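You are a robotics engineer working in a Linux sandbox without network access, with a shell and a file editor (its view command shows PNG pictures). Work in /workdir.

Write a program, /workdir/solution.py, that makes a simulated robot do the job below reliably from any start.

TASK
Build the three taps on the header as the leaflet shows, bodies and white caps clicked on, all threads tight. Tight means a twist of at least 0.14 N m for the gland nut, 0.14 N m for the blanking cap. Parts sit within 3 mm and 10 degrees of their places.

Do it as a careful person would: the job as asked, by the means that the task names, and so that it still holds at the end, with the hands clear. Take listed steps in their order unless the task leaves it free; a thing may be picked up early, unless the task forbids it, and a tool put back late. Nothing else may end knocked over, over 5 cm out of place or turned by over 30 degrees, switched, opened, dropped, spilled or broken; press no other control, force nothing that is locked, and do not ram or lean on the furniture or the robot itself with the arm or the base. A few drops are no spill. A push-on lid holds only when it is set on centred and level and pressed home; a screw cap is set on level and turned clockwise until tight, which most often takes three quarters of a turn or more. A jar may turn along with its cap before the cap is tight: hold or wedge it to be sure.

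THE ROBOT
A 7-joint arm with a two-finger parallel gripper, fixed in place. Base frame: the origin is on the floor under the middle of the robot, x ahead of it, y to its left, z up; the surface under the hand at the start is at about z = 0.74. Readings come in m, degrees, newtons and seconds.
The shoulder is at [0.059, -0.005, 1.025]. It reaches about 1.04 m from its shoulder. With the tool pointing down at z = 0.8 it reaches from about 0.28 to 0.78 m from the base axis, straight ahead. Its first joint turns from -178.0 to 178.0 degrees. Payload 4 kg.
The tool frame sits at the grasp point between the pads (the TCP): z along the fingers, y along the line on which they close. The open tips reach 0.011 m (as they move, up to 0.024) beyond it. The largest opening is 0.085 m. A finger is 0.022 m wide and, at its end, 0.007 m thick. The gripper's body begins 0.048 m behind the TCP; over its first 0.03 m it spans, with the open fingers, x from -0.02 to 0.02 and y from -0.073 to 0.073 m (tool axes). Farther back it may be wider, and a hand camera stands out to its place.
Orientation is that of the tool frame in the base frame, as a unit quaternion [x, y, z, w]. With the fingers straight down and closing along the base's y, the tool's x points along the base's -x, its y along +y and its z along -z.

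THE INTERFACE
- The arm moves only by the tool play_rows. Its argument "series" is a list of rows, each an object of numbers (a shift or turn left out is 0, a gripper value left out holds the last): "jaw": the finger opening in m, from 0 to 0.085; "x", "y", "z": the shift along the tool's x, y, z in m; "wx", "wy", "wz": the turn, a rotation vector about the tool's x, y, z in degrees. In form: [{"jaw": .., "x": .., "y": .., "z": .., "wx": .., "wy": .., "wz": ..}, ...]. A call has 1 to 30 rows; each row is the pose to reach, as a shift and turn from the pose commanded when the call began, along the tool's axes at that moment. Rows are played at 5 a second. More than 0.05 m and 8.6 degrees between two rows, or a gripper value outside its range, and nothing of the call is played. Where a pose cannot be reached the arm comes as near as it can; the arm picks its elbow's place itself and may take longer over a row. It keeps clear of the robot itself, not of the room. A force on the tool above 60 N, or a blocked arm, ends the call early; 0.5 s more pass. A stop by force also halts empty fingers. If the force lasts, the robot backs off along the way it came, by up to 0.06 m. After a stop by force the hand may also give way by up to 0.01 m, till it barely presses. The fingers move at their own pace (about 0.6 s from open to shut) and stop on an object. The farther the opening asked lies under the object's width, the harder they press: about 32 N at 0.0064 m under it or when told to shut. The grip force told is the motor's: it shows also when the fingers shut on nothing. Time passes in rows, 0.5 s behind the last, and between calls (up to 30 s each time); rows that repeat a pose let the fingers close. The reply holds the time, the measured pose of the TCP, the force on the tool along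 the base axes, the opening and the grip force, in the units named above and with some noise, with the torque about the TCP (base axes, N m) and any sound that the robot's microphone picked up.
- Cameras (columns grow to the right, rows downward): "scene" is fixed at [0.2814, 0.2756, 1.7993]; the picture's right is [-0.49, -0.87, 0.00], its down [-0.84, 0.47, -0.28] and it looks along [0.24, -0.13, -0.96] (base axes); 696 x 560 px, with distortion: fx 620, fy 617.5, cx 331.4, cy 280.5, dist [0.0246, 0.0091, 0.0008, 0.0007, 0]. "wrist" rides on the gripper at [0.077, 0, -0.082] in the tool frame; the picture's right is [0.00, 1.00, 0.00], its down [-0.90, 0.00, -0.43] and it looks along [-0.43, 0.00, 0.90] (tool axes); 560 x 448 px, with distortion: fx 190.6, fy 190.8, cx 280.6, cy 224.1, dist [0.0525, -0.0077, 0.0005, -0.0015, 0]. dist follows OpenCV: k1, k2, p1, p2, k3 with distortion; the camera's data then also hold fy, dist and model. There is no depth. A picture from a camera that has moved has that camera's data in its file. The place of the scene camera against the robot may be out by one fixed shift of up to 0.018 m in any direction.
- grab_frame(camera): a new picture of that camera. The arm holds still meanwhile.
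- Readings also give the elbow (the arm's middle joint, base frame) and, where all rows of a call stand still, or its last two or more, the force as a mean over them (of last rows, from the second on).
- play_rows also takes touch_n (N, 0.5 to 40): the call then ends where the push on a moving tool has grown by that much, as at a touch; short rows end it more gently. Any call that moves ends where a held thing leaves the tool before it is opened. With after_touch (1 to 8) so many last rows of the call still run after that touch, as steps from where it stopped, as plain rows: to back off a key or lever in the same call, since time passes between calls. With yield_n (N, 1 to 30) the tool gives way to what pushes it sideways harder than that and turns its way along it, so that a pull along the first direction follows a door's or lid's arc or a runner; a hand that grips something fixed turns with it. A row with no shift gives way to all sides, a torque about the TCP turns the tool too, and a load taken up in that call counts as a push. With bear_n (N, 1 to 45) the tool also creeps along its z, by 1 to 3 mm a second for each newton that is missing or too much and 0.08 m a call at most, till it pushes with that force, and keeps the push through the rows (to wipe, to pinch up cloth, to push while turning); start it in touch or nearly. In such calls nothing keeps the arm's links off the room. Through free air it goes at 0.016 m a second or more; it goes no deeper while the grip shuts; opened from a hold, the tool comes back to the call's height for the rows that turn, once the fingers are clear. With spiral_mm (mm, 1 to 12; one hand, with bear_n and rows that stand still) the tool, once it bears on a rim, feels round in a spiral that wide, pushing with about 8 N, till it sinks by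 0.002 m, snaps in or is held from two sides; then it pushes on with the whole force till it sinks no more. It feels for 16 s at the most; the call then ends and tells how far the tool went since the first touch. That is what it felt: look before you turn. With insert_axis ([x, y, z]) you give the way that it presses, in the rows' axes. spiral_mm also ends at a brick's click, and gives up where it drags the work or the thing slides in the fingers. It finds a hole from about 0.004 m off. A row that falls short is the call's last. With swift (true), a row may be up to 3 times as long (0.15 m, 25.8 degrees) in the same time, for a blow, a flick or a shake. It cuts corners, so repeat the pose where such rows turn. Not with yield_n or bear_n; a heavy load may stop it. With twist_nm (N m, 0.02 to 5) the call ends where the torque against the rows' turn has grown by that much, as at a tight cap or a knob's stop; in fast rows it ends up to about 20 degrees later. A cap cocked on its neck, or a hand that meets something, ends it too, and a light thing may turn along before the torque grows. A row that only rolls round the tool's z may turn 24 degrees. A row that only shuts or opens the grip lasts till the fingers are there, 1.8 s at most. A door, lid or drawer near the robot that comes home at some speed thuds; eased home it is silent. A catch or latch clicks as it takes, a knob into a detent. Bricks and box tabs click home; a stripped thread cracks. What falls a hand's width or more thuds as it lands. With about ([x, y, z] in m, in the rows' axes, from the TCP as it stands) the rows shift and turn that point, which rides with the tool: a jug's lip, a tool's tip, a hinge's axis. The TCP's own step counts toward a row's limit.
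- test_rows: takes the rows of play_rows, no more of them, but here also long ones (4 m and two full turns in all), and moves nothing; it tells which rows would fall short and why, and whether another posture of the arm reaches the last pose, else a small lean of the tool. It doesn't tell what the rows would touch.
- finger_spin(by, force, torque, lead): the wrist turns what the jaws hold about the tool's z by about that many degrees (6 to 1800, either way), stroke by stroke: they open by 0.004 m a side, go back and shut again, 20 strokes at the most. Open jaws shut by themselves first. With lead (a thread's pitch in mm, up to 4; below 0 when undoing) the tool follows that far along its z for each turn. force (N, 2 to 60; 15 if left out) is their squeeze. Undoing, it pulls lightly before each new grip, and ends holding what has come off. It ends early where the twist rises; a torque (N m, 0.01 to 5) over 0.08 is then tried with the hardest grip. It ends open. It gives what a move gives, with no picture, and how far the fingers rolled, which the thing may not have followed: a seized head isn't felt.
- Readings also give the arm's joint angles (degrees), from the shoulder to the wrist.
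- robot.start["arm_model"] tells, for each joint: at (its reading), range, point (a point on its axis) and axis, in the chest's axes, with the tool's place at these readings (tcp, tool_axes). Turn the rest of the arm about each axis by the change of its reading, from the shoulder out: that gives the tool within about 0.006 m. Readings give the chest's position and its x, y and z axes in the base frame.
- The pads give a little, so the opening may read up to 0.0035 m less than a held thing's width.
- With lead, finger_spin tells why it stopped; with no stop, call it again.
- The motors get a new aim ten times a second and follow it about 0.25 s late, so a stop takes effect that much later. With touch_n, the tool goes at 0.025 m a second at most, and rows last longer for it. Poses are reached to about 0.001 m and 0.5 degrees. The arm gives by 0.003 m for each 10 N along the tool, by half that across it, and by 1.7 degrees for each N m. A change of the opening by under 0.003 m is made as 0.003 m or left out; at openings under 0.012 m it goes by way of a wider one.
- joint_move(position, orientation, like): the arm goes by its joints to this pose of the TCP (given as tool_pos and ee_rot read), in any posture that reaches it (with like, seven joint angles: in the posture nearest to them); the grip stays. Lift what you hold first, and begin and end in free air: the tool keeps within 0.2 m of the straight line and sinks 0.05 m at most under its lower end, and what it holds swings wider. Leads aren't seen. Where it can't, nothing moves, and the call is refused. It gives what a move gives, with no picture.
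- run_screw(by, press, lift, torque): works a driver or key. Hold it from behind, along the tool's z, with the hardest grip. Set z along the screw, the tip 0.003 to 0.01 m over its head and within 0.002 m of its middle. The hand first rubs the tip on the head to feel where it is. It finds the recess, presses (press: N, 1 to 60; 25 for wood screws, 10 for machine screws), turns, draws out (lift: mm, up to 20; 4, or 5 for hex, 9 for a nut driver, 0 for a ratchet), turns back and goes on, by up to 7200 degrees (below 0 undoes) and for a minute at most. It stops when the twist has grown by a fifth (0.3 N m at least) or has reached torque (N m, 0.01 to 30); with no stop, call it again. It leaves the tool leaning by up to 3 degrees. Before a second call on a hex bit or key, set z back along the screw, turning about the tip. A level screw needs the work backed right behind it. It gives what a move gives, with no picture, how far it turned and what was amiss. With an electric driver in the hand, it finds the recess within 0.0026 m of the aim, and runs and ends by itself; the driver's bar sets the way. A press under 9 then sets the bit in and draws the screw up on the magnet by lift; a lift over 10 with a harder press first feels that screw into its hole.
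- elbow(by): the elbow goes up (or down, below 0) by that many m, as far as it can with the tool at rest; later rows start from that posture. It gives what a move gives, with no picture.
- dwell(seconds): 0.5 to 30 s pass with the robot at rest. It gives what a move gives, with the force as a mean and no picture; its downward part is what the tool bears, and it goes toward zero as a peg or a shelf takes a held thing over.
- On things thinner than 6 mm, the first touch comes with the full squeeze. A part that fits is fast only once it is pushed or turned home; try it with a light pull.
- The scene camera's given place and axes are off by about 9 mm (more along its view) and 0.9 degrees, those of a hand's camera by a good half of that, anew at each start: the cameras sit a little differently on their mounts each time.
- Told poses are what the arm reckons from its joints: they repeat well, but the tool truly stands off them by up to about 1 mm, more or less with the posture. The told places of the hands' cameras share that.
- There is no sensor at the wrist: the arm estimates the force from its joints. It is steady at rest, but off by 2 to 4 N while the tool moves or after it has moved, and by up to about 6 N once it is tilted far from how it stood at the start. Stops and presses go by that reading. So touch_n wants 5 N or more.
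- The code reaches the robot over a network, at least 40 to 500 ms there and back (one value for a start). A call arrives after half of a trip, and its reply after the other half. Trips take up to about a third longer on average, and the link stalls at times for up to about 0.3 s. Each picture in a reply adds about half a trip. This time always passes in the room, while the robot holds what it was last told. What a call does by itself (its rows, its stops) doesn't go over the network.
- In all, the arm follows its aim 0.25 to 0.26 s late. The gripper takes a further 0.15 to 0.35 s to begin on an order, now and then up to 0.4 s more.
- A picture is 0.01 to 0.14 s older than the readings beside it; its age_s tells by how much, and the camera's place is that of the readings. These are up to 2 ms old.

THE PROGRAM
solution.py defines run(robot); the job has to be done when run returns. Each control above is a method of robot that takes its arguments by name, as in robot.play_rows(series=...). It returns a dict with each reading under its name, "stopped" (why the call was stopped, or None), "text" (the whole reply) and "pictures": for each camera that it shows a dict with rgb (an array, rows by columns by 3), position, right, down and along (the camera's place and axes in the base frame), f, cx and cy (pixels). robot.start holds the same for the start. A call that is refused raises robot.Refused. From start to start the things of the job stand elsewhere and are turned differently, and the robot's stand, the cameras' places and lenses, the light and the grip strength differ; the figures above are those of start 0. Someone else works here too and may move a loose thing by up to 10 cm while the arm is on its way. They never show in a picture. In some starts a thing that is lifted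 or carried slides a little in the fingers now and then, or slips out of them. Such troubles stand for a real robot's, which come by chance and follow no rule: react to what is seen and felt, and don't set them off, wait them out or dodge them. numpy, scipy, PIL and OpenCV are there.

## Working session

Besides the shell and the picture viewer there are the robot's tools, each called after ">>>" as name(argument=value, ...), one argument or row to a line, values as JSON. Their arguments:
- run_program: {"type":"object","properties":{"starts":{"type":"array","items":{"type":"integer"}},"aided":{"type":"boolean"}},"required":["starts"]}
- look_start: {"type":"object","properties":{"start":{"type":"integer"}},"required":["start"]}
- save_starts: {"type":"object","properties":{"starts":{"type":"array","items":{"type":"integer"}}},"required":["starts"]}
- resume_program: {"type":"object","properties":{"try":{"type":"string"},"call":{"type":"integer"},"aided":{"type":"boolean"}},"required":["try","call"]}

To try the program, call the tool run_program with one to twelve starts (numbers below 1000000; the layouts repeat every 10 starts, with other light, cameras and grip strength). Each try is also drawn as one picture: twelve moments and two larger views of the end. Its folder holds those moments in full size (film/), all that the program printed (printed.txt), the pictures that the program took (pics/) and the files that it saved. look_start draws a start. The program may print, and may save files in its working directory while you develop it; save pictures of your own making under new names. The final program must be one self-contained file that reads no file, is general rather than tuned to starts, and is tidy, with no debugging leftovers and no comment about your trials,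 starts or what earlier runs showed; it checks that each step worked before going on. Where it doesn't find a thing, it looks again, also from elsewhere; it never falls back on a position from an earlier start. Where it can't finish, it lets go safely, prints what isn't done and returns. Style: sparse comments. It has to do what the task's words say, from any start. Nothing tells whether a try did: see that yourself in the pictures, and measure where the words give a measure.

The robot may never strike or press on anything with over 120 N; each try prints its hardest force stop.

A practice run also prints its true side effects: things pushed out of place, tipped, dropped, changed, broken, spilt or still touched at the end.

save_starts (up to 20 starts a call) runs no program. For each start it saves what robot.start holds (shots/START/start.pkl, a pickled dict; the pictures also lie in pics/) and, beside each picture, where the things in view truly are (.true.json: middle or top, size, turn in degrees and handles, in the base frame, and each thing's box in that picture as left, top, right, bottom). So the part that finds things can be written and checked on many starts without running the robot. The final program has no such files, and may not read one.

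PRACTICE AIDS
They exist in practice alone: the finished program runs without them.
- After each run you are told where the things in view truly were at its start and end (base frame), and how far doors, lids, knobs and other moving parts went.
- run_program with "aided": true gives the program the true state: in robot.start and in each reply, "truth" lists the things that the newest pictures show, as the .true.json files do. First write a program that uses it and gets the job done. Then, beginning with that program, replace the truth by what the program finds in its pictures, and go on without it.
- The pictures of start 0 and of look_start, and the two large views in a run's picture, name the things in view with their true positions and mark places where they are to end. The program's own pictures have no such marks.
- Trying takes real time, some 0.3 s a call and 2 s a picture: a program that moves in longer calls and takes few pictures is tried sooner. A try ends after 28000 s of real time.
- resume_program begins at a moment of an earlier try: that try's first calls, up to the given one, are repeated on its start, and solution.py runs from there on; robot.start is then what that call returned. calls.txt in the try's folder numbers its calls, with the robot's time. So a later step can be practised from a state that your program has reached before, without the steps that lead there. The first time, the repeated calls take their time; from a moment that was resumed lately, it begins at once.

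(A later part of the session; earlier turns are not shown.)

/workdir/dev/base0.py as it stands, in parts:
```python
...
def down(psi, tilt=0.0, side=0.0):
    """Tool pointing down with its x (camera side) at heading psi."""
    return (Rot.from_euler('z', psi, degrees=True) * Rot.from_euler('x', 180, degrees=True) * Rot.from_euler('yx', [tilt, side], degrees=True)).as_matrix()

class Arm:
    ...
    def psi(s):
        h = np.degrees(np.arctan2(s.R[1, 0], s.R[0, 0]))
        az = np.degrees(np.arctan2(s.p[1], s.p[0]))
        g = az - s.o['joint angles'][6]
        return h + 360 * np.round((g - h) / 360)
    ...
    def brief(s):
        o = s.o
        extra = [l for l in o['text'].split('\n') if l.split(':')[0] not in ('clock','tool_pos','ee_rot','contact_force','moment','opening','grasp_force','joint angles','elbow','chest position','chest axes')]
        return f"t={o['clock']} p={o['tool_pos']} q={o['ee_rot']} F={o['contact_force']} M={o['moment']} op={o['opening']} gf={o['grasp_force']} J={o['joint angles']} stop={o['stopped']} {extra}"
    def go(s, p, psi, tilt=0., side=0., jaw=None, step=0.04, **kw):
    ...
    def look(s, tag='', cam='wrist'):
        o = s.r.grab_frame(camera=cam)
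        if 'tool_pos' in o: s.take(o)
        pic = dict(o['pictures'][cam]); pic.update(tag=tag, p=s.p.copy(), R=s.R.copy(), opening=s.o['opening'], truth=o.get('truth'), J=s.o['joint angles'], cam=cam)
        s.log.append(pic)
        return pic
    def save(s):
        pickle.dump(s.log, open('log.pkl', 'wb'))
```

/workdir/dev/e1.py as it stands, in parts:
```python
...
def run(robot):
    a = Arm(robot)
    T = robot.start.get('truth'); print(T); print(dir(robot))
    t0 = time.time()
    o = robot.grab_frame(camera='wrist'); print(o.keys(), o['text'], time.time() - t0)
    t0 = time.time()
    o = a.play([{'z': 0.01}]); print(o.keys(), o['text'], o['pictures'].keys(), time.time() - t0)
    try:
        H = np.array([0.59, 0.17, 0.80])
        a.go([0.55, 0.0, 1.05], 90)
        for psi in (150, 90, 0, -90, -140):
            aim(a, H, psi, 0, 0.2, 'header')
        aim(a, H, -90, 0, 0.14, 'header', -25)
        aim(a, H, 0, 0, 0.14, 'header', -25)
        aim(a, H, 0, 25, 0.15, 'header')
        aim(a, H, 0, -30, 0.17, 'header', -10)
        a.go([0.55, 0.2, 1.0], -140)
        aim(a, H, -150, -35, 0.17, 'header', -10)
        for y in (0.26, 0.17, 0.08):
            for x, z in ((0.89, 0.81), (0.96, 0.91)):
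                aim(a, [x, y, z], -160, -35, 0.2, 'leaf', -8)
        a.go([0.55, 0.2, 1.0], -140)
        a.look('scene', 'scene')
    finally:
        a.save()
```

>>> run_program(
  starts=[1],
  aided=true,
)

```text
start 1: the program crashed; ended at 10 s after 11 calls; force stops 0; side effects: none; picture: runs/003_start1/film.png
truly, at the start (base frame, m): tap header middle [0.575, 0.17, 0.775], turned -90.0 degrees; outlet seal middle [0.525, 0.532, 0.748], turned -90.0 degrees; tap spindle middle [0.52, -0.03, 0.772], turned -90.0 degrees; red wing handle middle [0.701, 0.056, 0.747], turned 64.0 degrees; outlet seal middle [0.525, 0.452, 0.748], turned -90.0 degrees; tap spindle middle [0.52, -0.11, 0.772], turned -90.0 degrees; blue wing handle middle [0.757, -0.122, 0.751], turned 173.0 degrees; outlet seal middle [0.525, 0.372, 0.748], turned -90.0 degrees; tap spindle middle [0.52, -0.19, 0.772], turned -90.0 degrees; orange wing handle middle [0.639, -0.106, 0.751], turned 142.0 degrees; tap body middle [0.557, 0.603, 0.769], turned -129.0 degrees; gland nut middle [0.617, -0.2, 0.752], turned 177.0 degrees; handle cap middle [0.769, 0.015, 0.747], turned 23.0 degrees; tap body middle [0.722, 0.564, 0.769], turned -7.0 degrees; gland nut middle [0.694, -0.181, 0.752], turned -142.0 degrees; handle cap middle [0.77, -0.074, 0.751], turned 62.0 degrees
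truly, at the end (base frame, m): tap header middle [0.575, 0.17, 0.775], turned -90.0 degrees; outlet seal middle [0.525, 0.532, 0.748], turned -90.0 degrees; tap spindle middle [0.52, -0.03, 0.772], turned -90.0 degrees; red wing handle middle [0.701, 0.056, 0.747], turned 64.0 degrees; outlet seal middle [0.525, 0.452, 0.748], turned -90.0 degrees; tap spindle middle [0.52, -0.11, 0.772], turned -90.0 degrees; blue wing handle middle [0.757, -0.122, 0.751], turned 173.0 degrees; outlet seal middle [0.525, 0.372, 0.748], turned -90.0 degrees; tap spindle middle [0.52, -0.19, 0.772], turned -90.0 degrees; orange wing handle middle [0.639, -0.106, 0.751], turned 142.0 degrees; tap body middle [0.557, 0.603, 0.769], turned -129.0 degrees; gland nut middle [0.617, -0.2, 0.752], turned 177.0 degrees; handle cap middle [0.769, 0.015, 0.747], turned 23.0 degrees; tap body middle [0.722, 0.564, 0.769], turned -7.0 degrees; gland nut middle [0.694, -0.181, 0.752], turned -142.0 degrees; handle cap middle [0.77, -0.074, 0.751], turned 62.0 degrees
ribute__', '__getstate__', '__gt__', '__hash__', '__init__', '__init_subclass__', '__le__', '__lt__', '__module__', '__ne__', '__new__', '__reduce__', '__reduce_ex__', '__repr__', '__setattr__', '__sizeof__', '__static_attributes__', '__str__', '__subclasshook__', '__weakref__', '_answer', '_n', 'start']
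dict_keys(['stopped', 'text', 'taken', 'truth', 'pictures']) taken 0.6439340114593506
dict_keys(['stopped', 'text', 'clock', 'tool_pos', 'ee_rot', 'contact_force', 'moment', 'opening', 'grasp_force', 'joint angles', 'elbow', "joints allow a turn about the tool's z of", 'chest position', 'chest axes', 'truth', 'pictures']) clock: 1.2
tool_pos: [0.4879, -0.0491, 1.064]
ee_rot: [0.0, 1.0, 0.0, -0.001]
contact_force: [-0.1, 0.9, 1.4]
moment: [0.01, 0.08, 0.04]
opening: 0.0852
grasp_force: 0.1
joint angles: [17.5, 18.0, 34.0, 84.1, -10.0, 81.0, -163.2]
elbow: [0.1891, 0.0339, 1.4239]
joints allow a turn about the tool's z of: [60.0, -360.0]
chest position: [0.0, -0.0, 1.0246]
chest axes: [[1.0, 0.0, 0.0], [0.0, 1.0, 0.0], [0.0, 0.0, 1.0]] dict_keys([]) 0.4357888698577881
header want [0.5821 0.1746 0.8985] 150 got [0.561  0.1079 0.9505] 143.06 [-0.26 -0.52  6.94] [47.7, 76.3, 116.9, 83.1, -78.4, 117.3, -175.4] [-1.7, 0.2, 0.8]
header want [0.59   0.1791 0.8985] 90 got [0.5599 0.1079 0.9508] 143.02 [ -0.67  -0.17 -53.02] [47.8, 76.2, 116.9, 83.5, -78.4, 117.2, -175.2] [-1.4, -0.2, 0.6]
header want [0.5991 0.17   0.8985] 0 got [0.5597 0.1067 0.9498] 142.44 [  -0.75    0.45 -142.44] [47.8, 76.3, 116.9, 83.7, -78.4, 117.2, -175.5] [-1.4, 0.3, 0.5]
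Traceback (most recent call last):
  File "solution.py", line 76, in run
    aim(a, H, psi, 0, 0.2, 'header')
    ~~~^^^^^^^^^^^^^^^^^^^^^^^^^^^^^
  File "solution.py", line 61, in aim
    a.go(p, psi, tilt, side)
    ~~~~^^^^^^^^^^^^^^^^^^^^
  File "solution.py", line 43, in go
    o = s.play(s.rows(poses[i:i + 20], jaw), **kw)
  File "solution.py", line 29, in play
    o = s.take(s.r.play_rows(series=rows, **kw))
               ~~~~~~~~~~~~~^^^^^^^^^^^^^^^^^^^
Refused: row 1 steps farther than a row can; nothing moved
```

```bash
cd /workdir; sed -i "s/g = az - s.o/g = az + s.o/; s/'chest position','chest axes')/'chest position','chest axes',\"joints allow a turn about the tool's z of\")/" dev/base0.py; sed -i "s/a.go(\[0.55, 0.0, 1.05\], 90)/a.go([0.55, 0.1, 1.0], 90)/; s/aim(a, H, -150/aim(a, H, -140/; s/aim(a, \[x, y, z\], -160/aim(a, [x, y, z], -150/" dev/e1.py; cat dev/base0.py dev/e1.py > solution.py
```

```text
(no output)
```

>>> run_program(
  starts=[1],
  aided=true,
)

```text
start 1: the program ran to its end; ended at 64 s after 40 calls; force stops 0; side effects: none; picture: runs/004_start1/film.png
truly, at the start (base frame, m): tap header middle [0.575, 0.17, 0.775], turned -90.0 degrees; outlet seal middle [0.525, 0.532, 0.748], turned -90.0 degrees; tap spindle middle [0.52, -0.03, 0.772], turned -90.0 degrees; red wing handle middle [0.701, 0.056, 0.747], turned 64.0 degrees; outlet seal middle [0.525, 0.452, 0.748], turned -90.0 degrees; tap spindle middle [0.52, -0.11, 0.772], turned -90.0 degrees; blue wing handle middle [0.757, -0.122, 0.751], turned 173.0 degrees; outlet seal middle [0.525, 0.372, 0.748], turned -90.0 degrees; tap spindle middle [0.52, -0.19, 0.772], turned -90.0 degrees; orange wing handle middle [0.639, -0.106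, 0.751], turned 142.0 degrees; tap body middle [0.557, 0.603, 0.769], turned -129.0 degrees; gland nut middle [0.617, -0.2, 0.752], turned 177.0 degrees; handle cap middle [0.769, 0.015, 0.747], turned 23.0 degrees; tap body middle [0.722, 0.564, 0.769], turned -7.0 degrees; gland nut middle [0.694, -0.181, 0.752], turned -142.0 degrees; handle cap middle [0.77, -0.074, 0.751], turned 62.0 degrees
truly, at the end (base frame, m): tap header middle [0.575, 0.17, 0.775], turned -90.0 degrees; outlet seal middle [0.525, 0.532, 0.748], turned -90.0 degrees; tap spindle middle [0.52, -0.03, 0.772], turned -90.0 degrees; red wing handle middle [0.701, 0.056, 0.747], turned 64.0 degrees; outlet seal middle [0.525, 0.452, 0.748], turned -90.0 degrees; tap spindle middle [0.52, -0.11, 0.772], turned -90.0 degrees; blue wing handle middle [0.757, -0.122, 0.751], turned 173.0 degrees; outlet seal middle [0.525, 0.372, 0.748], turned -90.0 degrees; tap spindle middle [0.52, -0.19, 0.772], turned -90.0 degrees; orange wing handle middle [0.639, -0.106, 0.751], turned 142.0 degrees; tap body middle [0.557, 0.603, 0.769], turned -129.0 degrees; gland nut middle [0.617, -0.2, 0.752], turned 177.0 degrees; handle cap middle [0.769, 0.015, 0.747], turned 23.0 degrees; tap body middle [0.722, 0.564, 0.769], turned -7.0 degrees; gland nut middle [0.694, -0.181, 0.752], turned -142.0 degrees; handle cap middle [0.77, -0.074, 0.751], turned 62.0 degrees
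0, 0.0, 1.0]] dict_keys([]) 0.829833984375
header want [0.5821 0.1746 0.8985] 150 got [0.5819 0.175  0.8983] 150.09 [ 0.14  0.08 -0.09] [0.1, 44.9, -35.2, 75.6, 26.1, 67.7, 112.9] [0.8, 1.3, 1.5]
header want [0.59   0.1791 0.8985] 90 got [0.5899 0.1783 0.8995] 89.84 [-0.08  0.08  0.16] [7.7, 42.5, -20.2, 74.2, 14.8, 65.7, 60.7] [0.6, -2.0, 2.6]
header want [0.5991 0.17   0.8985] 0 got [0.5995 0.1708 0.8987] -0.0 [0.23 0.11 0.  ] [18.4, 41.6, 2.1, 73.1, -1.7, 65.2, -16.2] [-0.9, 0.9, -0.5]
header want [0.59   0.1609 0.8985] -90 got [0.5898 0.1601 0.8986] -90.0 [0.08 0.08 0.  ] [30.2, 41.3, 24.6, 76.7, -17.4, 65.6, -93.8] [-0.6, -1.1, -0.3]
header want [0.583  0.1641 0.8985] -140 got [0.5822 0.1641 0.8976] -140.01 [0.32 0.12 0.01] [37.5, 42.8, 36.9, 78.6, -26.0, 67.2, -137.9] [0.5, 0.3, -0.4]
header want [0.59   0.2458 0.858 ] -90 got [0.5901 0.2461 0.858 ] -89.68 [ 0.    0.16 -0.32] [36.6, 47.8, 23.3, 71.6, -18.7, 64.4, -101.9] [-0.3, -0.3, 1.9]
header want [0.5142 0.17   0.858 ] 0 got [0.5144 0.1702 0.8587] -0.34 [0.   0.23 0.34] [20.4, 35.2, 0.0, 94.5, 0.1, 50.2, -20.7] [1.1, 0.0, 1.3]
header want [0.5562 0.17   0.8431] 0 got [0.556  0.1697 0.8424] -0.03 [ 0.11 -0.76  0.02] [34.2, 32.4, 13.7, 112.9, 10.1, 13.2, -33.4] [0.5, -0.6, -0.7]
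header want [0.6036 0.17   0.8866] 0 got [0.6011 0.1702 0.8865] 0.07 [ 0.22  0.68 -0.06] [12.2, 71.6, -9.3, 19.2, 0.1, 117.5, -17.3] [-1.1, 0.8, 2.0]
header want [0.5739 0.1565 0.8851] -140 got [0.5738 0.1572 0.885 ] -139.9 [ 0.08  0.37 -0.08] [-6.1, 29.6, -17.2, 115.9, -59.1, 11.4, -90.6] [2.1, -0.2, 0.1]
leaf want [0.8479 0.2357 0.9087] -150 got [0.8479 0.2363 0.9092] -149.92 [-0.23  0.23 -0.07] [21.1, 57.4, 22.3, 51.0, -41.0, 44.8, -141.8] [0.4, 1.4, 0.7]
leaf want [0.9179 0.2357 1.0087] -150 got [0.9037 0.2344 0.992 ] -150.56 [ 0.21 -0.81  0.46] [12.5, 71.3, 31.5, 2.4, -42.3, 72.7, -161.6] [-0.3, 0.1, -0.7]
leaf want [0.8479 0.1457 0.9087] -150 got [0.8475 0.1448 0.9086] -149.8 [ 0.06 -0.03 -0.16] [14.2, 55.0, 22.6, 56.8, -47.4, 45.3, -128.9] [-1.8, 0.9, -0.3]
leaf want [0.9179 0.1457 1.0087] -150 got [0.9114 0.1461 1.001 ] -149.79 [ 0.   -0.3  -0.17] [5.4, 70.5, 40.6, 2.1, -55.3, 75.9, -154.3] [-1.7, -0.1, -2.0]
leaf want [0.8479 0.0557 0.9087] -150 got [0.847  0.0552 0.9077] -149.96 [-0.07 -0.34 -0.04] [10.0, 56.0, 32.3, 58.1, -60.8, 52.4, -115.6] [-0.9, 1.0, -0.2]
leaf want [0.9179 0.0557 1.0087] -150 got [0.9111 0.0562 0.9998] -149.87 [ 0.36  0.29 -0.11] [-1.8, 70.5, 38.9, 2.0, -56.8, 78.2, -147.9] [1.8, -0.2, 0.6]
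```

```bash
cd /workdir; ls runs/004_start1 runs/004_start1/pics; cat > dev/vw.py <<'EOF'
import pickle,numpy as np,cv2,sys,glob
def load(n):
    d=glob.glob(f'/workdir/runs/{int(n):03d}_*')[0]
    f=glob.glob(d+'/**/log.pkl',recursive=True)[0]
    return pickle.load(open(f,'rb'))
def grid(ims,n,fn='/workdir/v/a.png',s=1):
    h=max(i.shape[0] for i in ims);w=max(i.shape[1] for i in ims)
    ims=[np.pad(i,((0,h-i.shape[0]),(0,w-i.shape[1]),(0,0))) for i in ims]
    while len(ims)%n: ims.append(ims[0]*0)
    g=np.vstack([np.hstack(ims[i:i+n]) for i in range(0,len(ims),n)])
    if s!=1: g=cv2.resize(g,None,fx=s,fy=s,interpolation=cv2.INTER_CUBIC if s>1 else cv2.INTER_AREA)
    cv2.imwrite(fn,g[...,::-1])
EOF
cd dev; python3 -c "
from vw import *
L=load(4)
grid([p['rgb'] for p in L[:9]],3)
grid([p['rgb'][::-1,::-1][130:420,90:470] for p in L[10:16]],3,'/workdir/v/b.png',1.6)
"
```

```text
runs/004_start1:
calls.txt
film
film.png
log.pkl
pics
printed.txt
solution.py

runs/004_start1/pics:
000_scene.json
000_scene.png
000_wrist.json
000_wrist.png
001_wrist.json
001_wrist.png
008_wrist.json
008_wrist.png
010_wrist.json
010_wrist.png
013_wrist.json
013_wrist.png
015_wrist.json
015_wrist.png
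018_wrist.json
018_wrist.png
020_wrist.json
020_wrist.png
023_wrist.json
023_wrist.png
025_wrist.json
025_wrist.png
028_wrist.json
028_wrist.png
033_wrist.json
033_wrist.png
036_wrist.json
036_wrist.png
038_wrist.json
038_wrist.png
041_wrist.json
041_wrist.png
043_wrist.json
043_wrist.png
046_wrist.json
046_wrist.png
048_wrist.json
048_wrist.png
051_scene.json
051_scene.png
```

View /workdir/v/a.png

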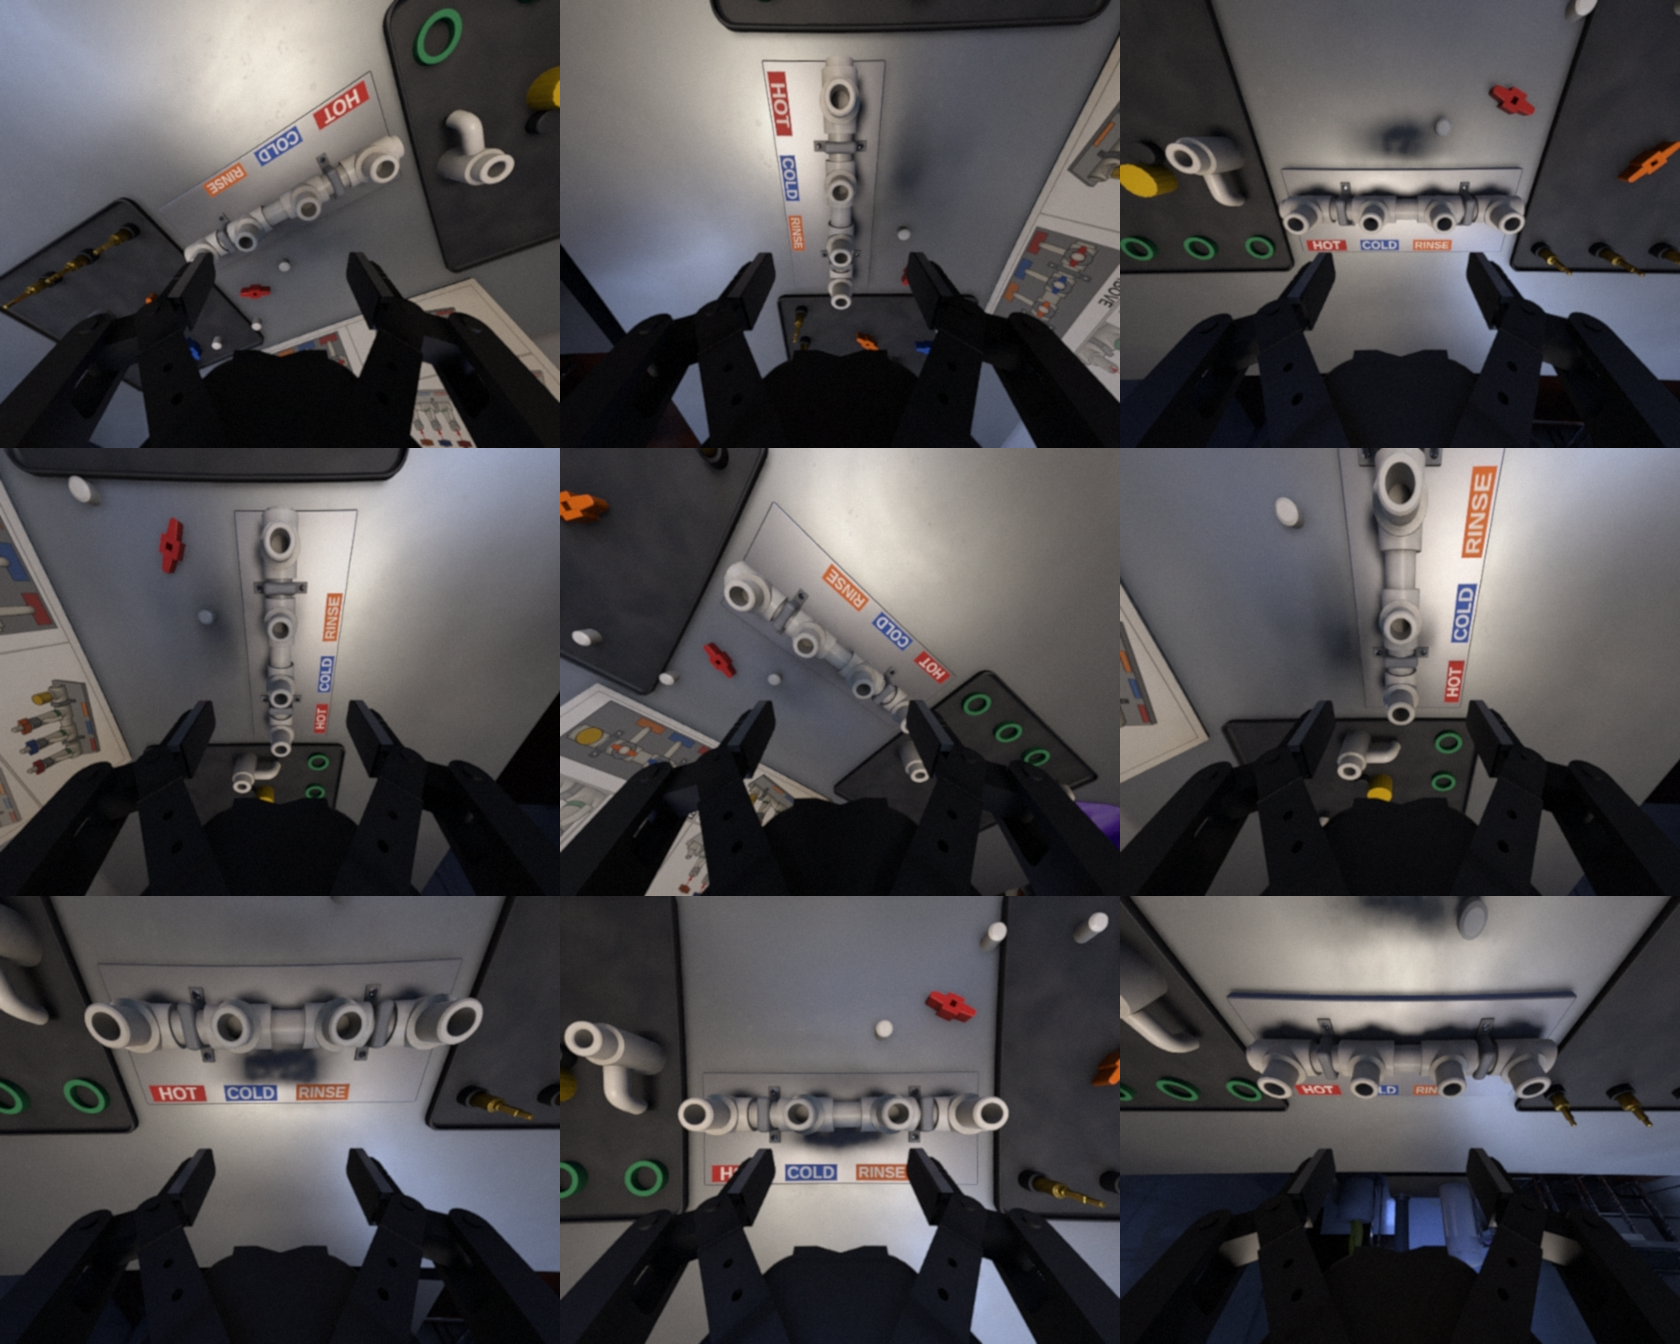

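View /workdir/v/b.png

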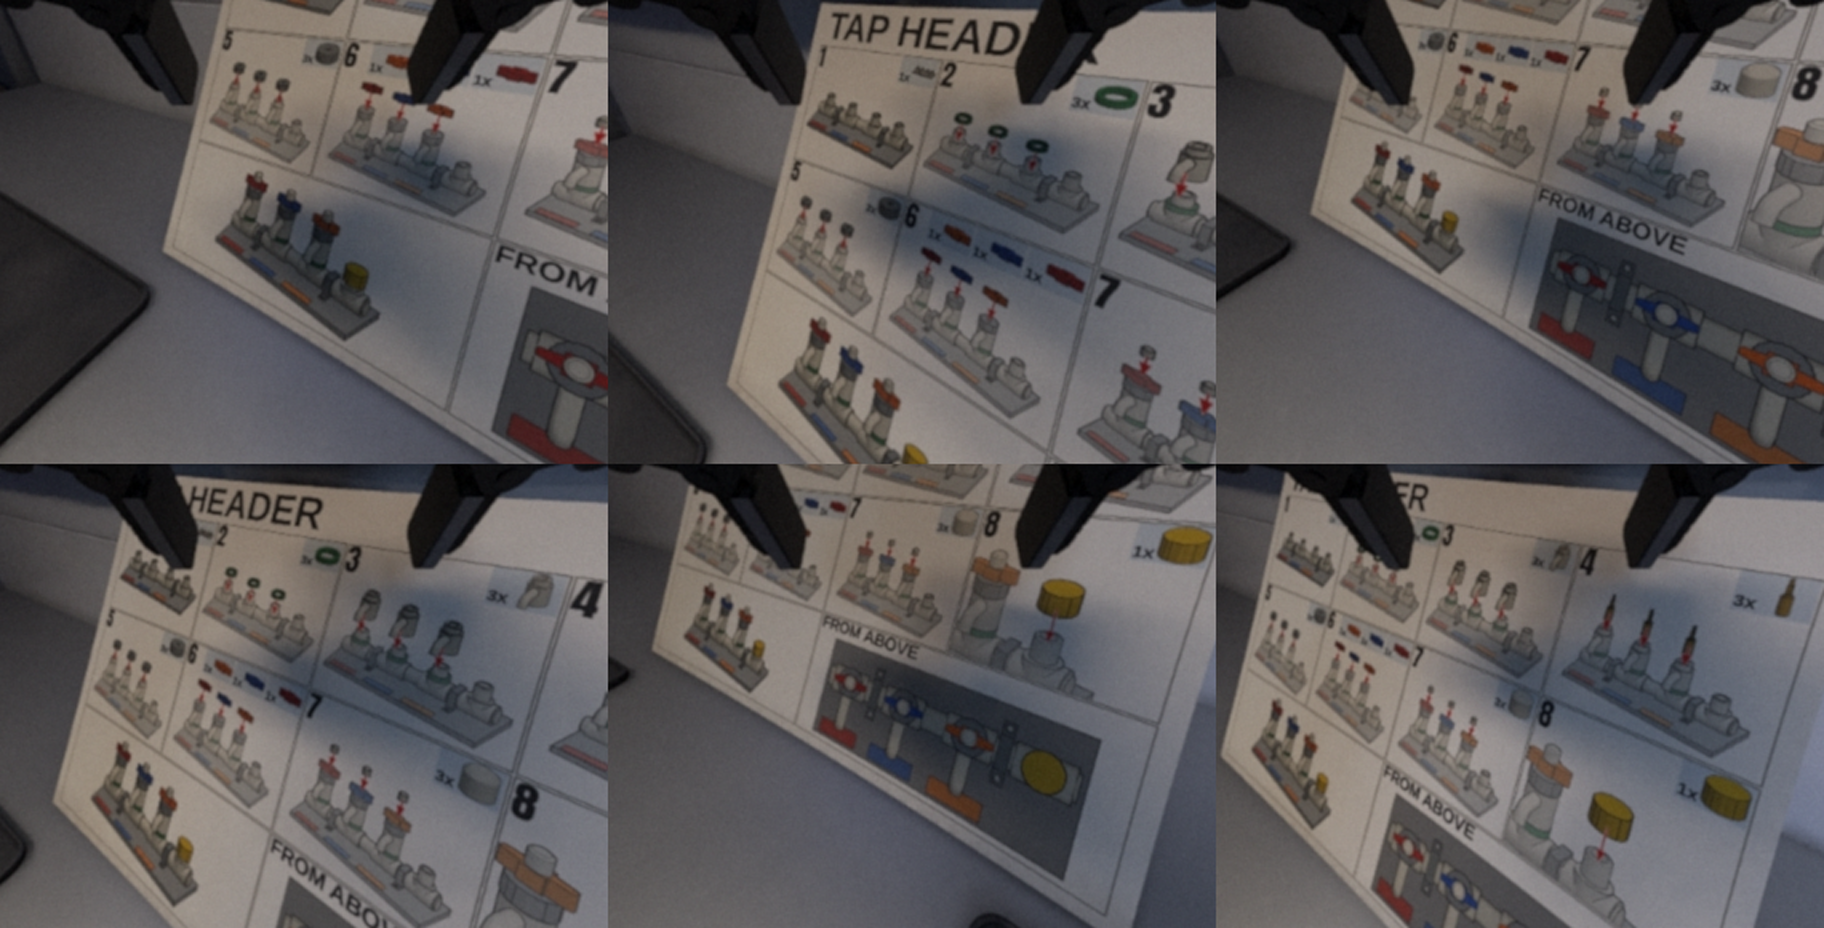

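```bash
cd /workdir; cat > dev/e2.py <<'EOF'
def aim(a, tgt, psi, tilt, z, tag, vert=0., side=0., safe=0.87):
    R = down(psi, tilt, side)
    th = np.radians(vert)
    d = down(psi) @ np.array([-np.sin(th), 0, np.cos(th)])
    c = R @ np.array([0.077, 0, -0.082])
    dist = (z + c[2] - tgt[2]) / -d[2]
    p = np.array(tgt) - d * dist - c
    if a.p[2] < safe - .005 and (abs(a.psi() - psi) > 5 or np.linalg.norm(a.p - p) > 0.12): a.go([*a.p[:2], safe], a.psi()); 
    if z < safe and a.p[2] > safe - .005: a.go([*p[:2], safe], psi, tilt, side)
    a.go(p, psi, tilt, side)
    a.look(tag)

def run(robot):
    a = Arm(robot)
    try:
        H = np.array([0.595, 0.17, 0.80])
        a.go([0.55, 0.1, 1.0], -140)
        for psi in (-130, -45, 45, 130):
            aim(a, H, psi, 0, 0.85, 'header', 15, safe=0.85)
        aim(a, H, 90, 0, 0.87, 'header', 15, side=25)
        aim(a, H, 90, 0, 0.87, 'header', 15, side=-25)
        aim(a, H, 90, -35, 0.85, 'header', 40, safe=0.85)
        aim(a, H + [0, .035, 0], 10, -28, 0.84, 'header', 45, safe=0.84)
        aim(a, H + [0, -.105, 0], 10, -28, 0.84, 'header', 45, safe=0.84)
        for tag, P, psis, z in [('seal', [0.525, 0.452, 0.748], (0, 60), 0.775), ('yellow', [0.622, 0.455, 0.76], (0,), 0.80), ('body', [0.72, 0.58, 0.78], (-40, 20, 110), 0.825),
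                ('red', [0.701, 0.056, 0.75], (90, -90), 0.785), ('cap', [0.77, -0.074, 0.755], (90, -90), 0.785), ('nut', [0.694, -0.181, 0.755], (90, -100), 0.785), ('spindle', [0.52, -0.11, 0.785], (-130, -20, 45, 130), 0.825)]:
            for psi in psis:
                aim(a, P, psi, 0, z, tag, 0)
                aim(a, P, psi, 0, z, tag, 35)
                if abs(psi - np.degrees(np.arctan2(P[1], P[0]))) > 65 or P[0] < 0.6:
                    aim(a, P, psi, -30, z, tag, 50)
        a.go([0.5, 0., 1.0], 90)
    finally:
        a.save()
EOF
cat dev/base0.py dev/e2.py > solution.py
```

```text
(no output)
```

>>> run_program(
  starts=[1],
  aided=true,
)

```text
start 1: the program ran to its end; ended at 192 s after 153 calls; force stops 0; side effects: none; picture: runs/005_start1/film.png
truly, at the start (base frame, m): tap header middle [0.575, 0.17, 0.775], turned -90.0 degrees; outlet seal middle [0.525, 0.532, 0.748], turned -90.0 degrees; tap spindle middle [0.52, -0.03, 0.772], turned -90.0 degrees; red wing handle middle [0.701, 0.056, 0.747], turned 64.0 degrees; outlet seal middle [0.525, 0.452, 0.748], turned -90.0 degrees; tap spindle middle [0.52, -0.11, 0.772], turned -90.0 degrees; blue wing handle middle [0.757, -0.122, 0.751], turned 173.0 degrees; outlet seal middle [0.525, 0.372, 0.748], turned -90.0 degrees; tap spindle middle [0.52, -0.19, 0.772], turned -90.0 degrees; orange wing handle middle [0.639, -0.106, 0.751], turned 142.0 degrees; tap body middle [0.557, 0.603, 0.769], turned -129.0 degrees; gland nut middle [0.617, -0.2, 0.752], turned 177.0 degrees; handle cap middle [0.769, 0.015, 0.747], turned 23.0 degrees; tap body middle [0.722, 0.564, 0.769], turned -7.0 degrees; gland nut middle [0.694, -0.181, 0.752], turned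 -142.0 degrees; handle cap middle [0.77, -0.074, 0.751], turned 62.0 degrees
truly, at the end (base frame, m): tap header middle [0.575, 0.17, 0.775], turned -90.0 degrees; outlet seal middle [0.525, 0.532, 0.748], turned -90.0 degrees; tap spindle middle [0.52, -0.03, 0.772], turned -90.0 degrees; red wing handle middle [0.701, 0.056, 0.747], turned 64.0 degrees; outlet seal middle [0.525, 0.452, 0.748], turned -90.0 degrees; tap spindle middle [0.52, -0.11, 0.772], turned -90.0 degrees; blue wing handle middle [0.757, -0.122, 0.751], turned 173.0 degrees; outlet seal middle [0.525, 0.372, 0.748], turned -90.0 degrees; tap spindle middle [0.52, -0.19, 0.772], turned -90.0 degrees; orange wing handle middle [0.639, -0.106, 0.751], turned 142.0 degrees; tap body middle [0.557, 0.603, 0.769], turned -129.0 degrees; gland nut middle [0.617, -0.2, 0.752], turned 177.0 degrees; handle cap middle [0.769, 0.015, 0.747], turned 23.0 degrees; tap body middle [0.722, 0.564, 0.769], turned -7.0 degrees; gland nut middle [0.694, -0.181, 0.752], turned -142.0 degrees; handle cap middle [0.77, -0.074, 0.751], turned 62.0 degrees
```

```bash
cd /workdir/dev; cat >> vw.py <<'EOF'
from scipy.spatial.transform import Rotation as Rot
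class V:
    def __init__(s,pic,fix=np.zeros(6)):
        s.pic=pic; s.rgb=pic['rgb']
        R=np.array([pic['right'],pic['down'],pic['along']]).T
        u,_,vt=np.linalg.svd(R); s.R0=u@vt; s.t0=np.array(pic['position'],float)
        s.K=np.array([[pic['f'],0,pic['cx']],[0,pic['fy'],pic['cy']],[0,0,1.]]); s.d=np.array(pic['dist'],float)
        s.setfix(fix)
    def setfix(s,fix):
        s.R=s.R0@Rot.from_rotvec(fix[3:6]).as_matrix(); s.t=s.t0+s.R0@fix[:3]
    def proj(s,P):
        c=(np.asarray(P)-s.t)@s.R; z=np.maximum(c[...,2],1e-4); x=c[...,0]/z;y=c[...,1]/z
        r2=np.minimum(x*x+y*y,5);k1,k2,p1,p2,k3=s.d; g=1+r2*(k1+r2*(k2+r2*k3))
        return np.stack([s.K[0,0]*(x*g+2*p1*x*y+p2*(r2+2*x*x))+s.K[0,2],s.K[1,1]*(y*g+p1*(r2+2*y*y)+2*p2*x*y)+s.K[1,2]],-1)
    def ray(s,uv):
        n=cv2.undistortPointsIter(np.asarray(uv,float).reshape(-1,1,2),s.K,s.d,None,None,(3,30,1e-6))[:,0]
        d=np.c_[n,np.ones(len(n))]@s.R.T
        return d/np.linalg.norm(d,axis=1)[:,None]
    def face(s,P,half,n=400):
        P=np.array(P,float); d=P-s.t; d/=np.linalg.norm(d)
        r=np.cross(d,[0,0,1]) if abs(d[2])<.97 else s.R[:,0]-d*(s.R[:,0]@d)
        r/=np.linalg.norm(r); dn=np.cross(d,r)
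        g=(np.arange(n)-(n-1)/2)/n*2*half
        Q=P+g[None,:,None]*r+g[:,None,None]*dn
        uv=s.proj(Q).astype(np.float32)
        im=cv2.remap(s.rgb,uv[...,0],uv[...,1],cv2.INTER_CUBIC)
        def to(X):
            X=np.asarray(X)-s.t; X=X*(((P-s.t)@d)/(X@d))[...,None]+s.t-P
            return np.stack([X@r,X@dn],-1)/(2*half)*n+(n-1)/2
        return im,to
def bright(im,g=0.7):
    m=np.percentile(im,99.7); return (255*np.clip(im/m,0,1)**g).astype(np.uint8)
EOF
python3 -c "
from vw import *
L=load(5)
C=dict(header=[0.595, 0.205, 0.79],seal=[0.525, 0.452, 0.748],yellow=[0.622, 0.455, 0.76],body=[0.72, 0.57, 0.77],red=[0.701, 0.056, 0.75],cap=[0.77, -0.074, 0.751],nut=[0.694, -0.181, 0.752],spindle=[0.52, -0.11, 0.772])
S=dict(header=.05,seal=.03,yellow=.04,body=.055,red=.035,cap=.025,nut=.03,spindle=.035)
ims=[]
for i,p in enumerate(L):
    if i<6: continue
    im=bright(V(p).face(C[p['tag']],S[p['tag']],250)[0]); cv2.putText(im,str(i),(3,15),0,.5,(255,255,0)); ims.append(im)
grid(ims,8)
for p in L[:3]+load(4)[:3]:
    v=V(p); print(p['R'].T@(v.t-p['p']), Rot.from_matrix(p['R'].T@v.R).as_rotvec(degrees=True),p['age_s'])
"
```

```text
[ 0.0751186   0.00036436 -0.08256266] [-19.88435653 -20.12174847  88.26325427] 0.045
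[ 0.07626243 -0.00162254 -0.08227897] [-19.88696204 -20.01816512  88.28621814] 0.04
[ 0.07860515 -0.00040723 -0.08262339] [-20.08114433 -19.87316006  88.36079427] 0.044
[ 0.07686291  0.00145225 -0.08299502] [-20.15288166 -20.06374977  88.34866618] 0.031
[ 0.07871901  0.00079409 -0.08238754] [-20.16022614 -19.84751849  88.24845283] 0.03
[ 0.07766444 -0.00152888 -0.08213938] [-20.02876557 -19.82387755  88.25820451] 0.043
```

View /workdir/v/a.png

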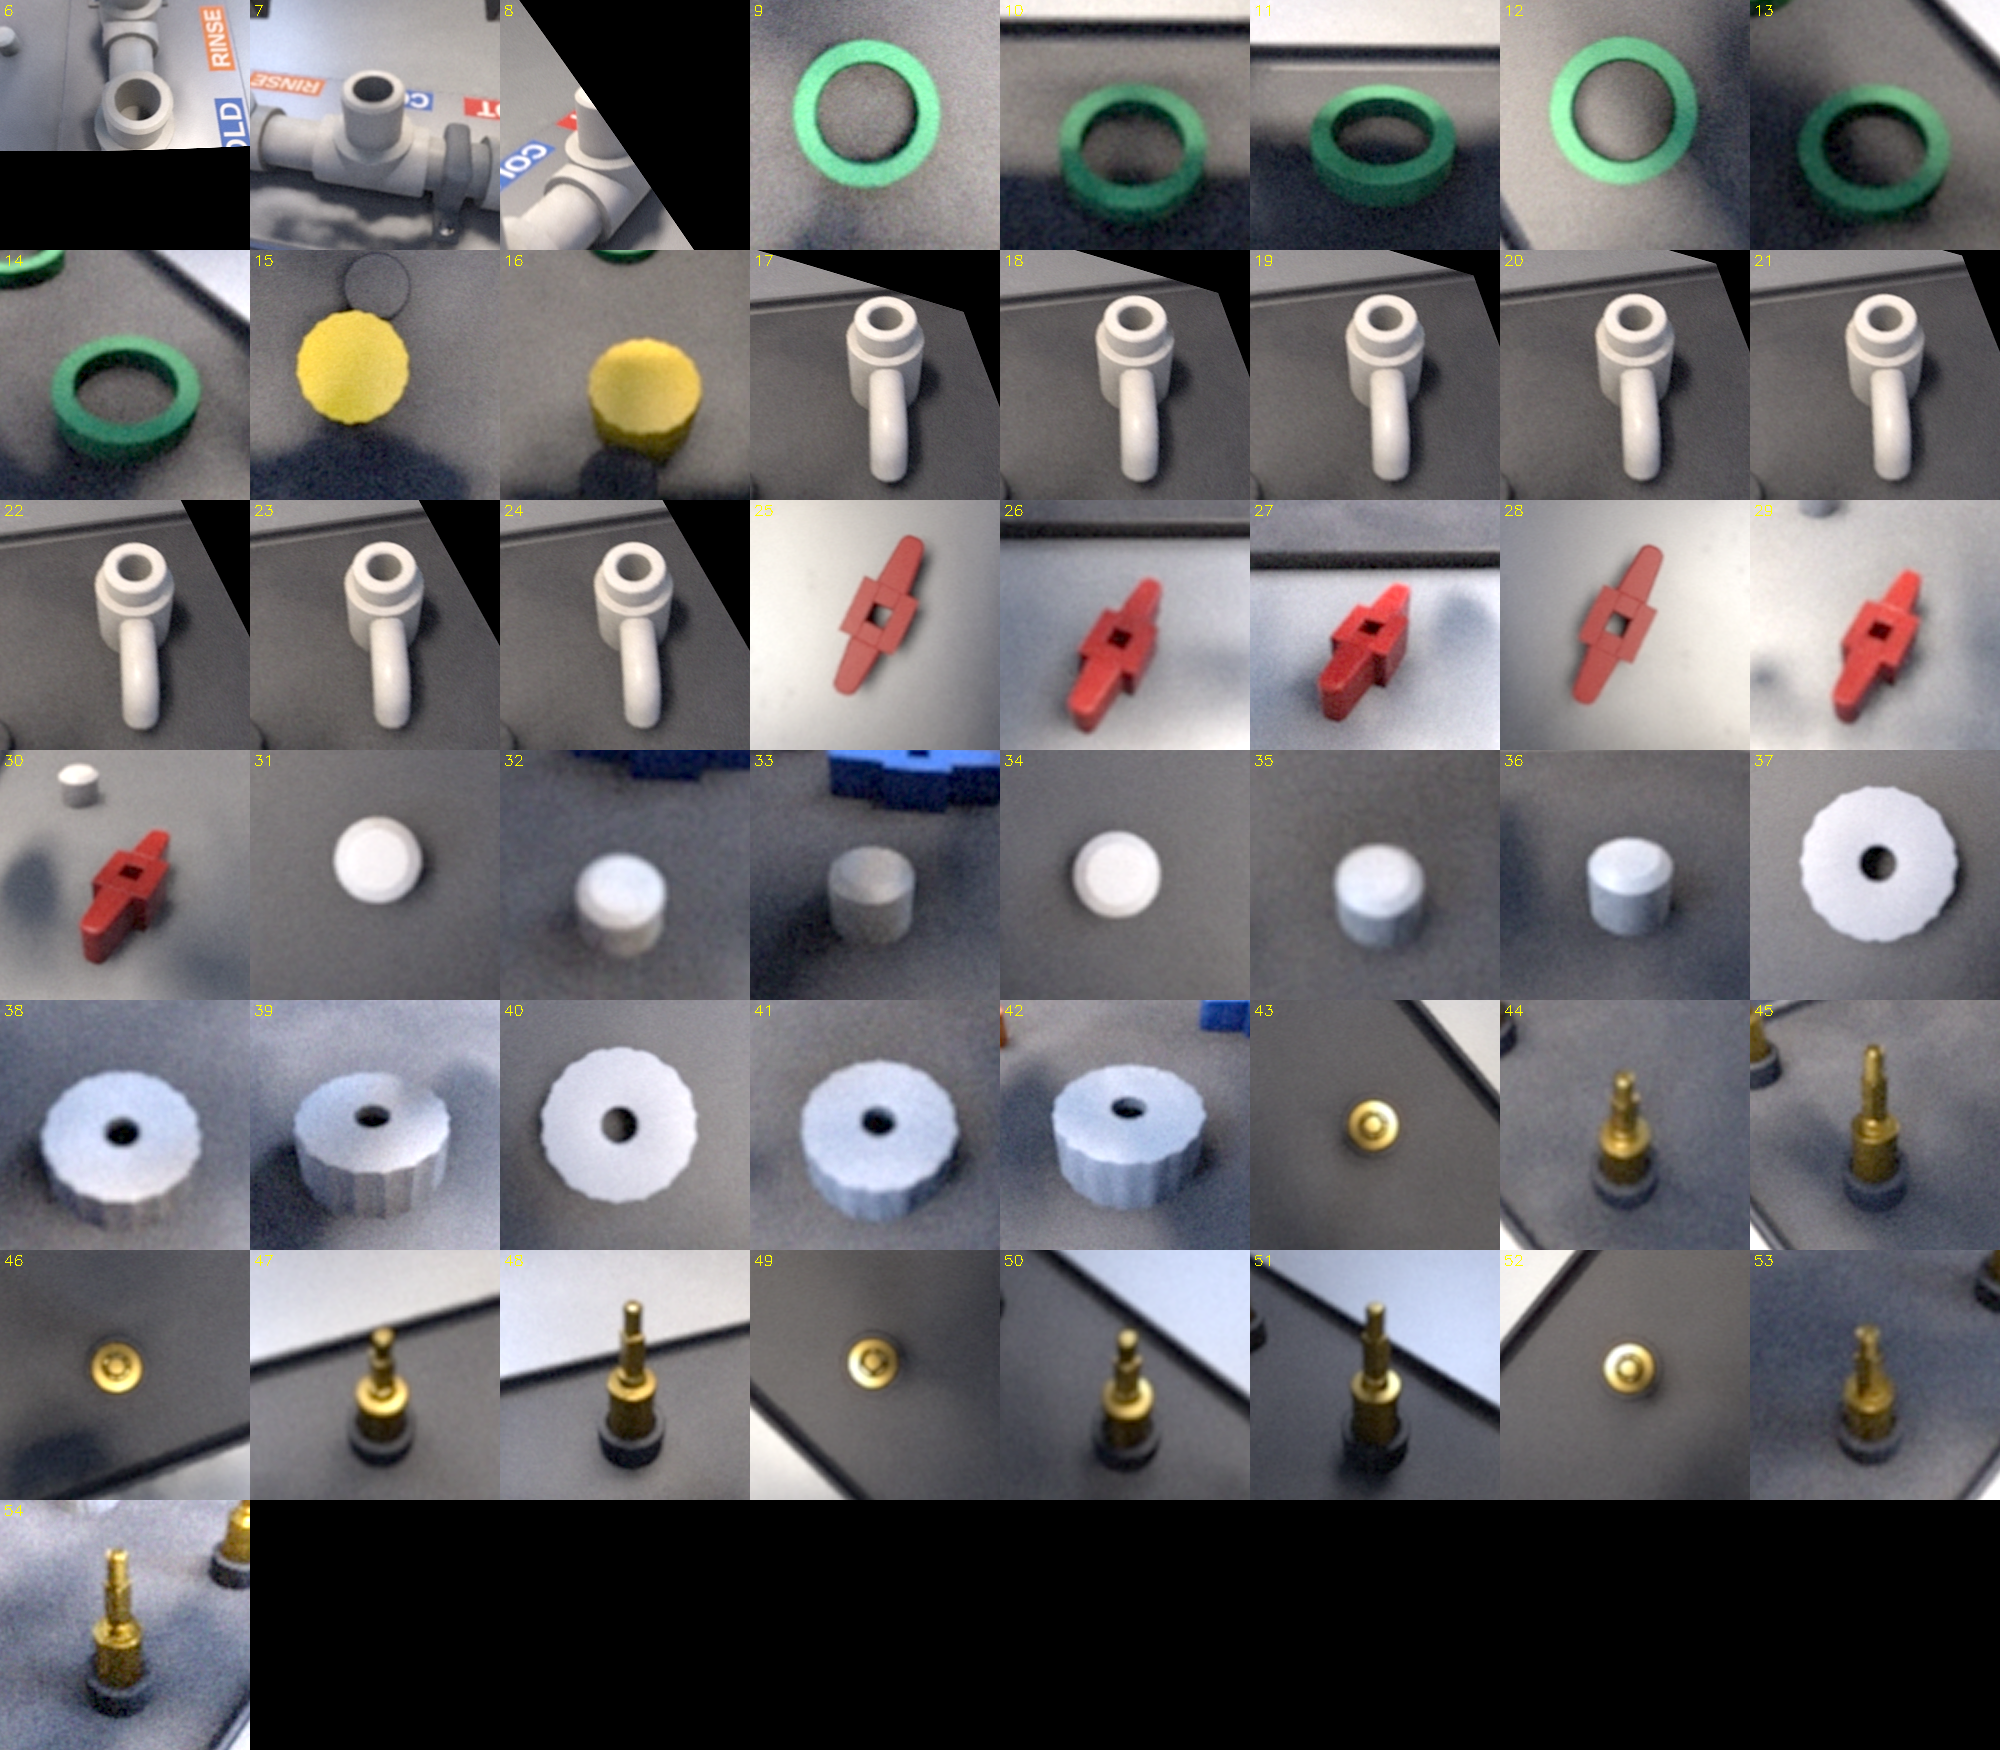

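```bash
cd /workdir/dev; python3 -c "
from vw import *
from scipy.optimize import least_squares
np.set_printoptions(precision=3,suppress=True,linewidth=200)
for L in (load(5),load(4)[:-1]):
  vs=[V(p) for p in L]
  def res(x):
    r=[]
    for p,v in zip(L,vs):
        r.append(np.r_[(v.t-p['p']-p['R']@x[:3]-x[3:6])*1000, Rot.from_matrix((Rot.from_rotvec(x[9:12]).as_matrix()@p['R']@Rot.from_rotvec(x[6:9]).as_matrix()).T@v.R).as_rotvec(degrees=True)])
    return np.array(r)
  s=least_squares(lambda x:res(x).ravel(),np.r_[.077,0,-.082,0,0,0,np.radians([-20,-20,88]),0,0,0])
  print(s.x[:6]*1000,np.degrees(s.x[6:])); print(res(s.x).std(0),abs(res(s.x)).max(0)); print(Rot.from_rotvec(s.x[6:9]).as_matrix()*1000)
"; sed -n 1,12p ../runs/005_start1/calls.txt | cut -c1-300; cat ../runs/005_start1/printed.txt | head
```

```text
[ 77.07    0.033 -81.831   0.669   1.609   0.745] [-19.992 -19.97   88.389  -0.054  -0.114   0.091]
[0.307 0.378 0.365 0.093 0.048 0.054] [0.654 1.017 0.842 0.243 0.109 0.155]
[[  -0.102 -902.749 -430.168]
 [1000.      -0.208    0.199]
 [  -0.269 -430.168  902.749]]
[ 76.841  -0.021 -81.597   0.802   1.646   0.905] [-20.008 -19.94   88.339  -0.027  -0.128   0.049]
[0.198 0.266 0.413 0.089 0.056 0.062] [0.457 0.463 1.01  0.212 0.133 0.126]
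[[   0.867 -902.793 -430.074]
 [ 999.999    0.54     0.883]
 [  -0.565 -430.075  902.793]]
1 1.9 s play_rows
2 4.3 s play_rows
3 4.5 s grab_frame
4 8.2 s play_rows
5 8.4 s grab_frame
6 11.7 s play_rows
7 11.8 s grab_frame
8 14.8 s play_rows
9 15.1 s grab_frame
10 16.1 s play_rows
11 18.5 s play_rows
12 18.8 s grab_frame
```

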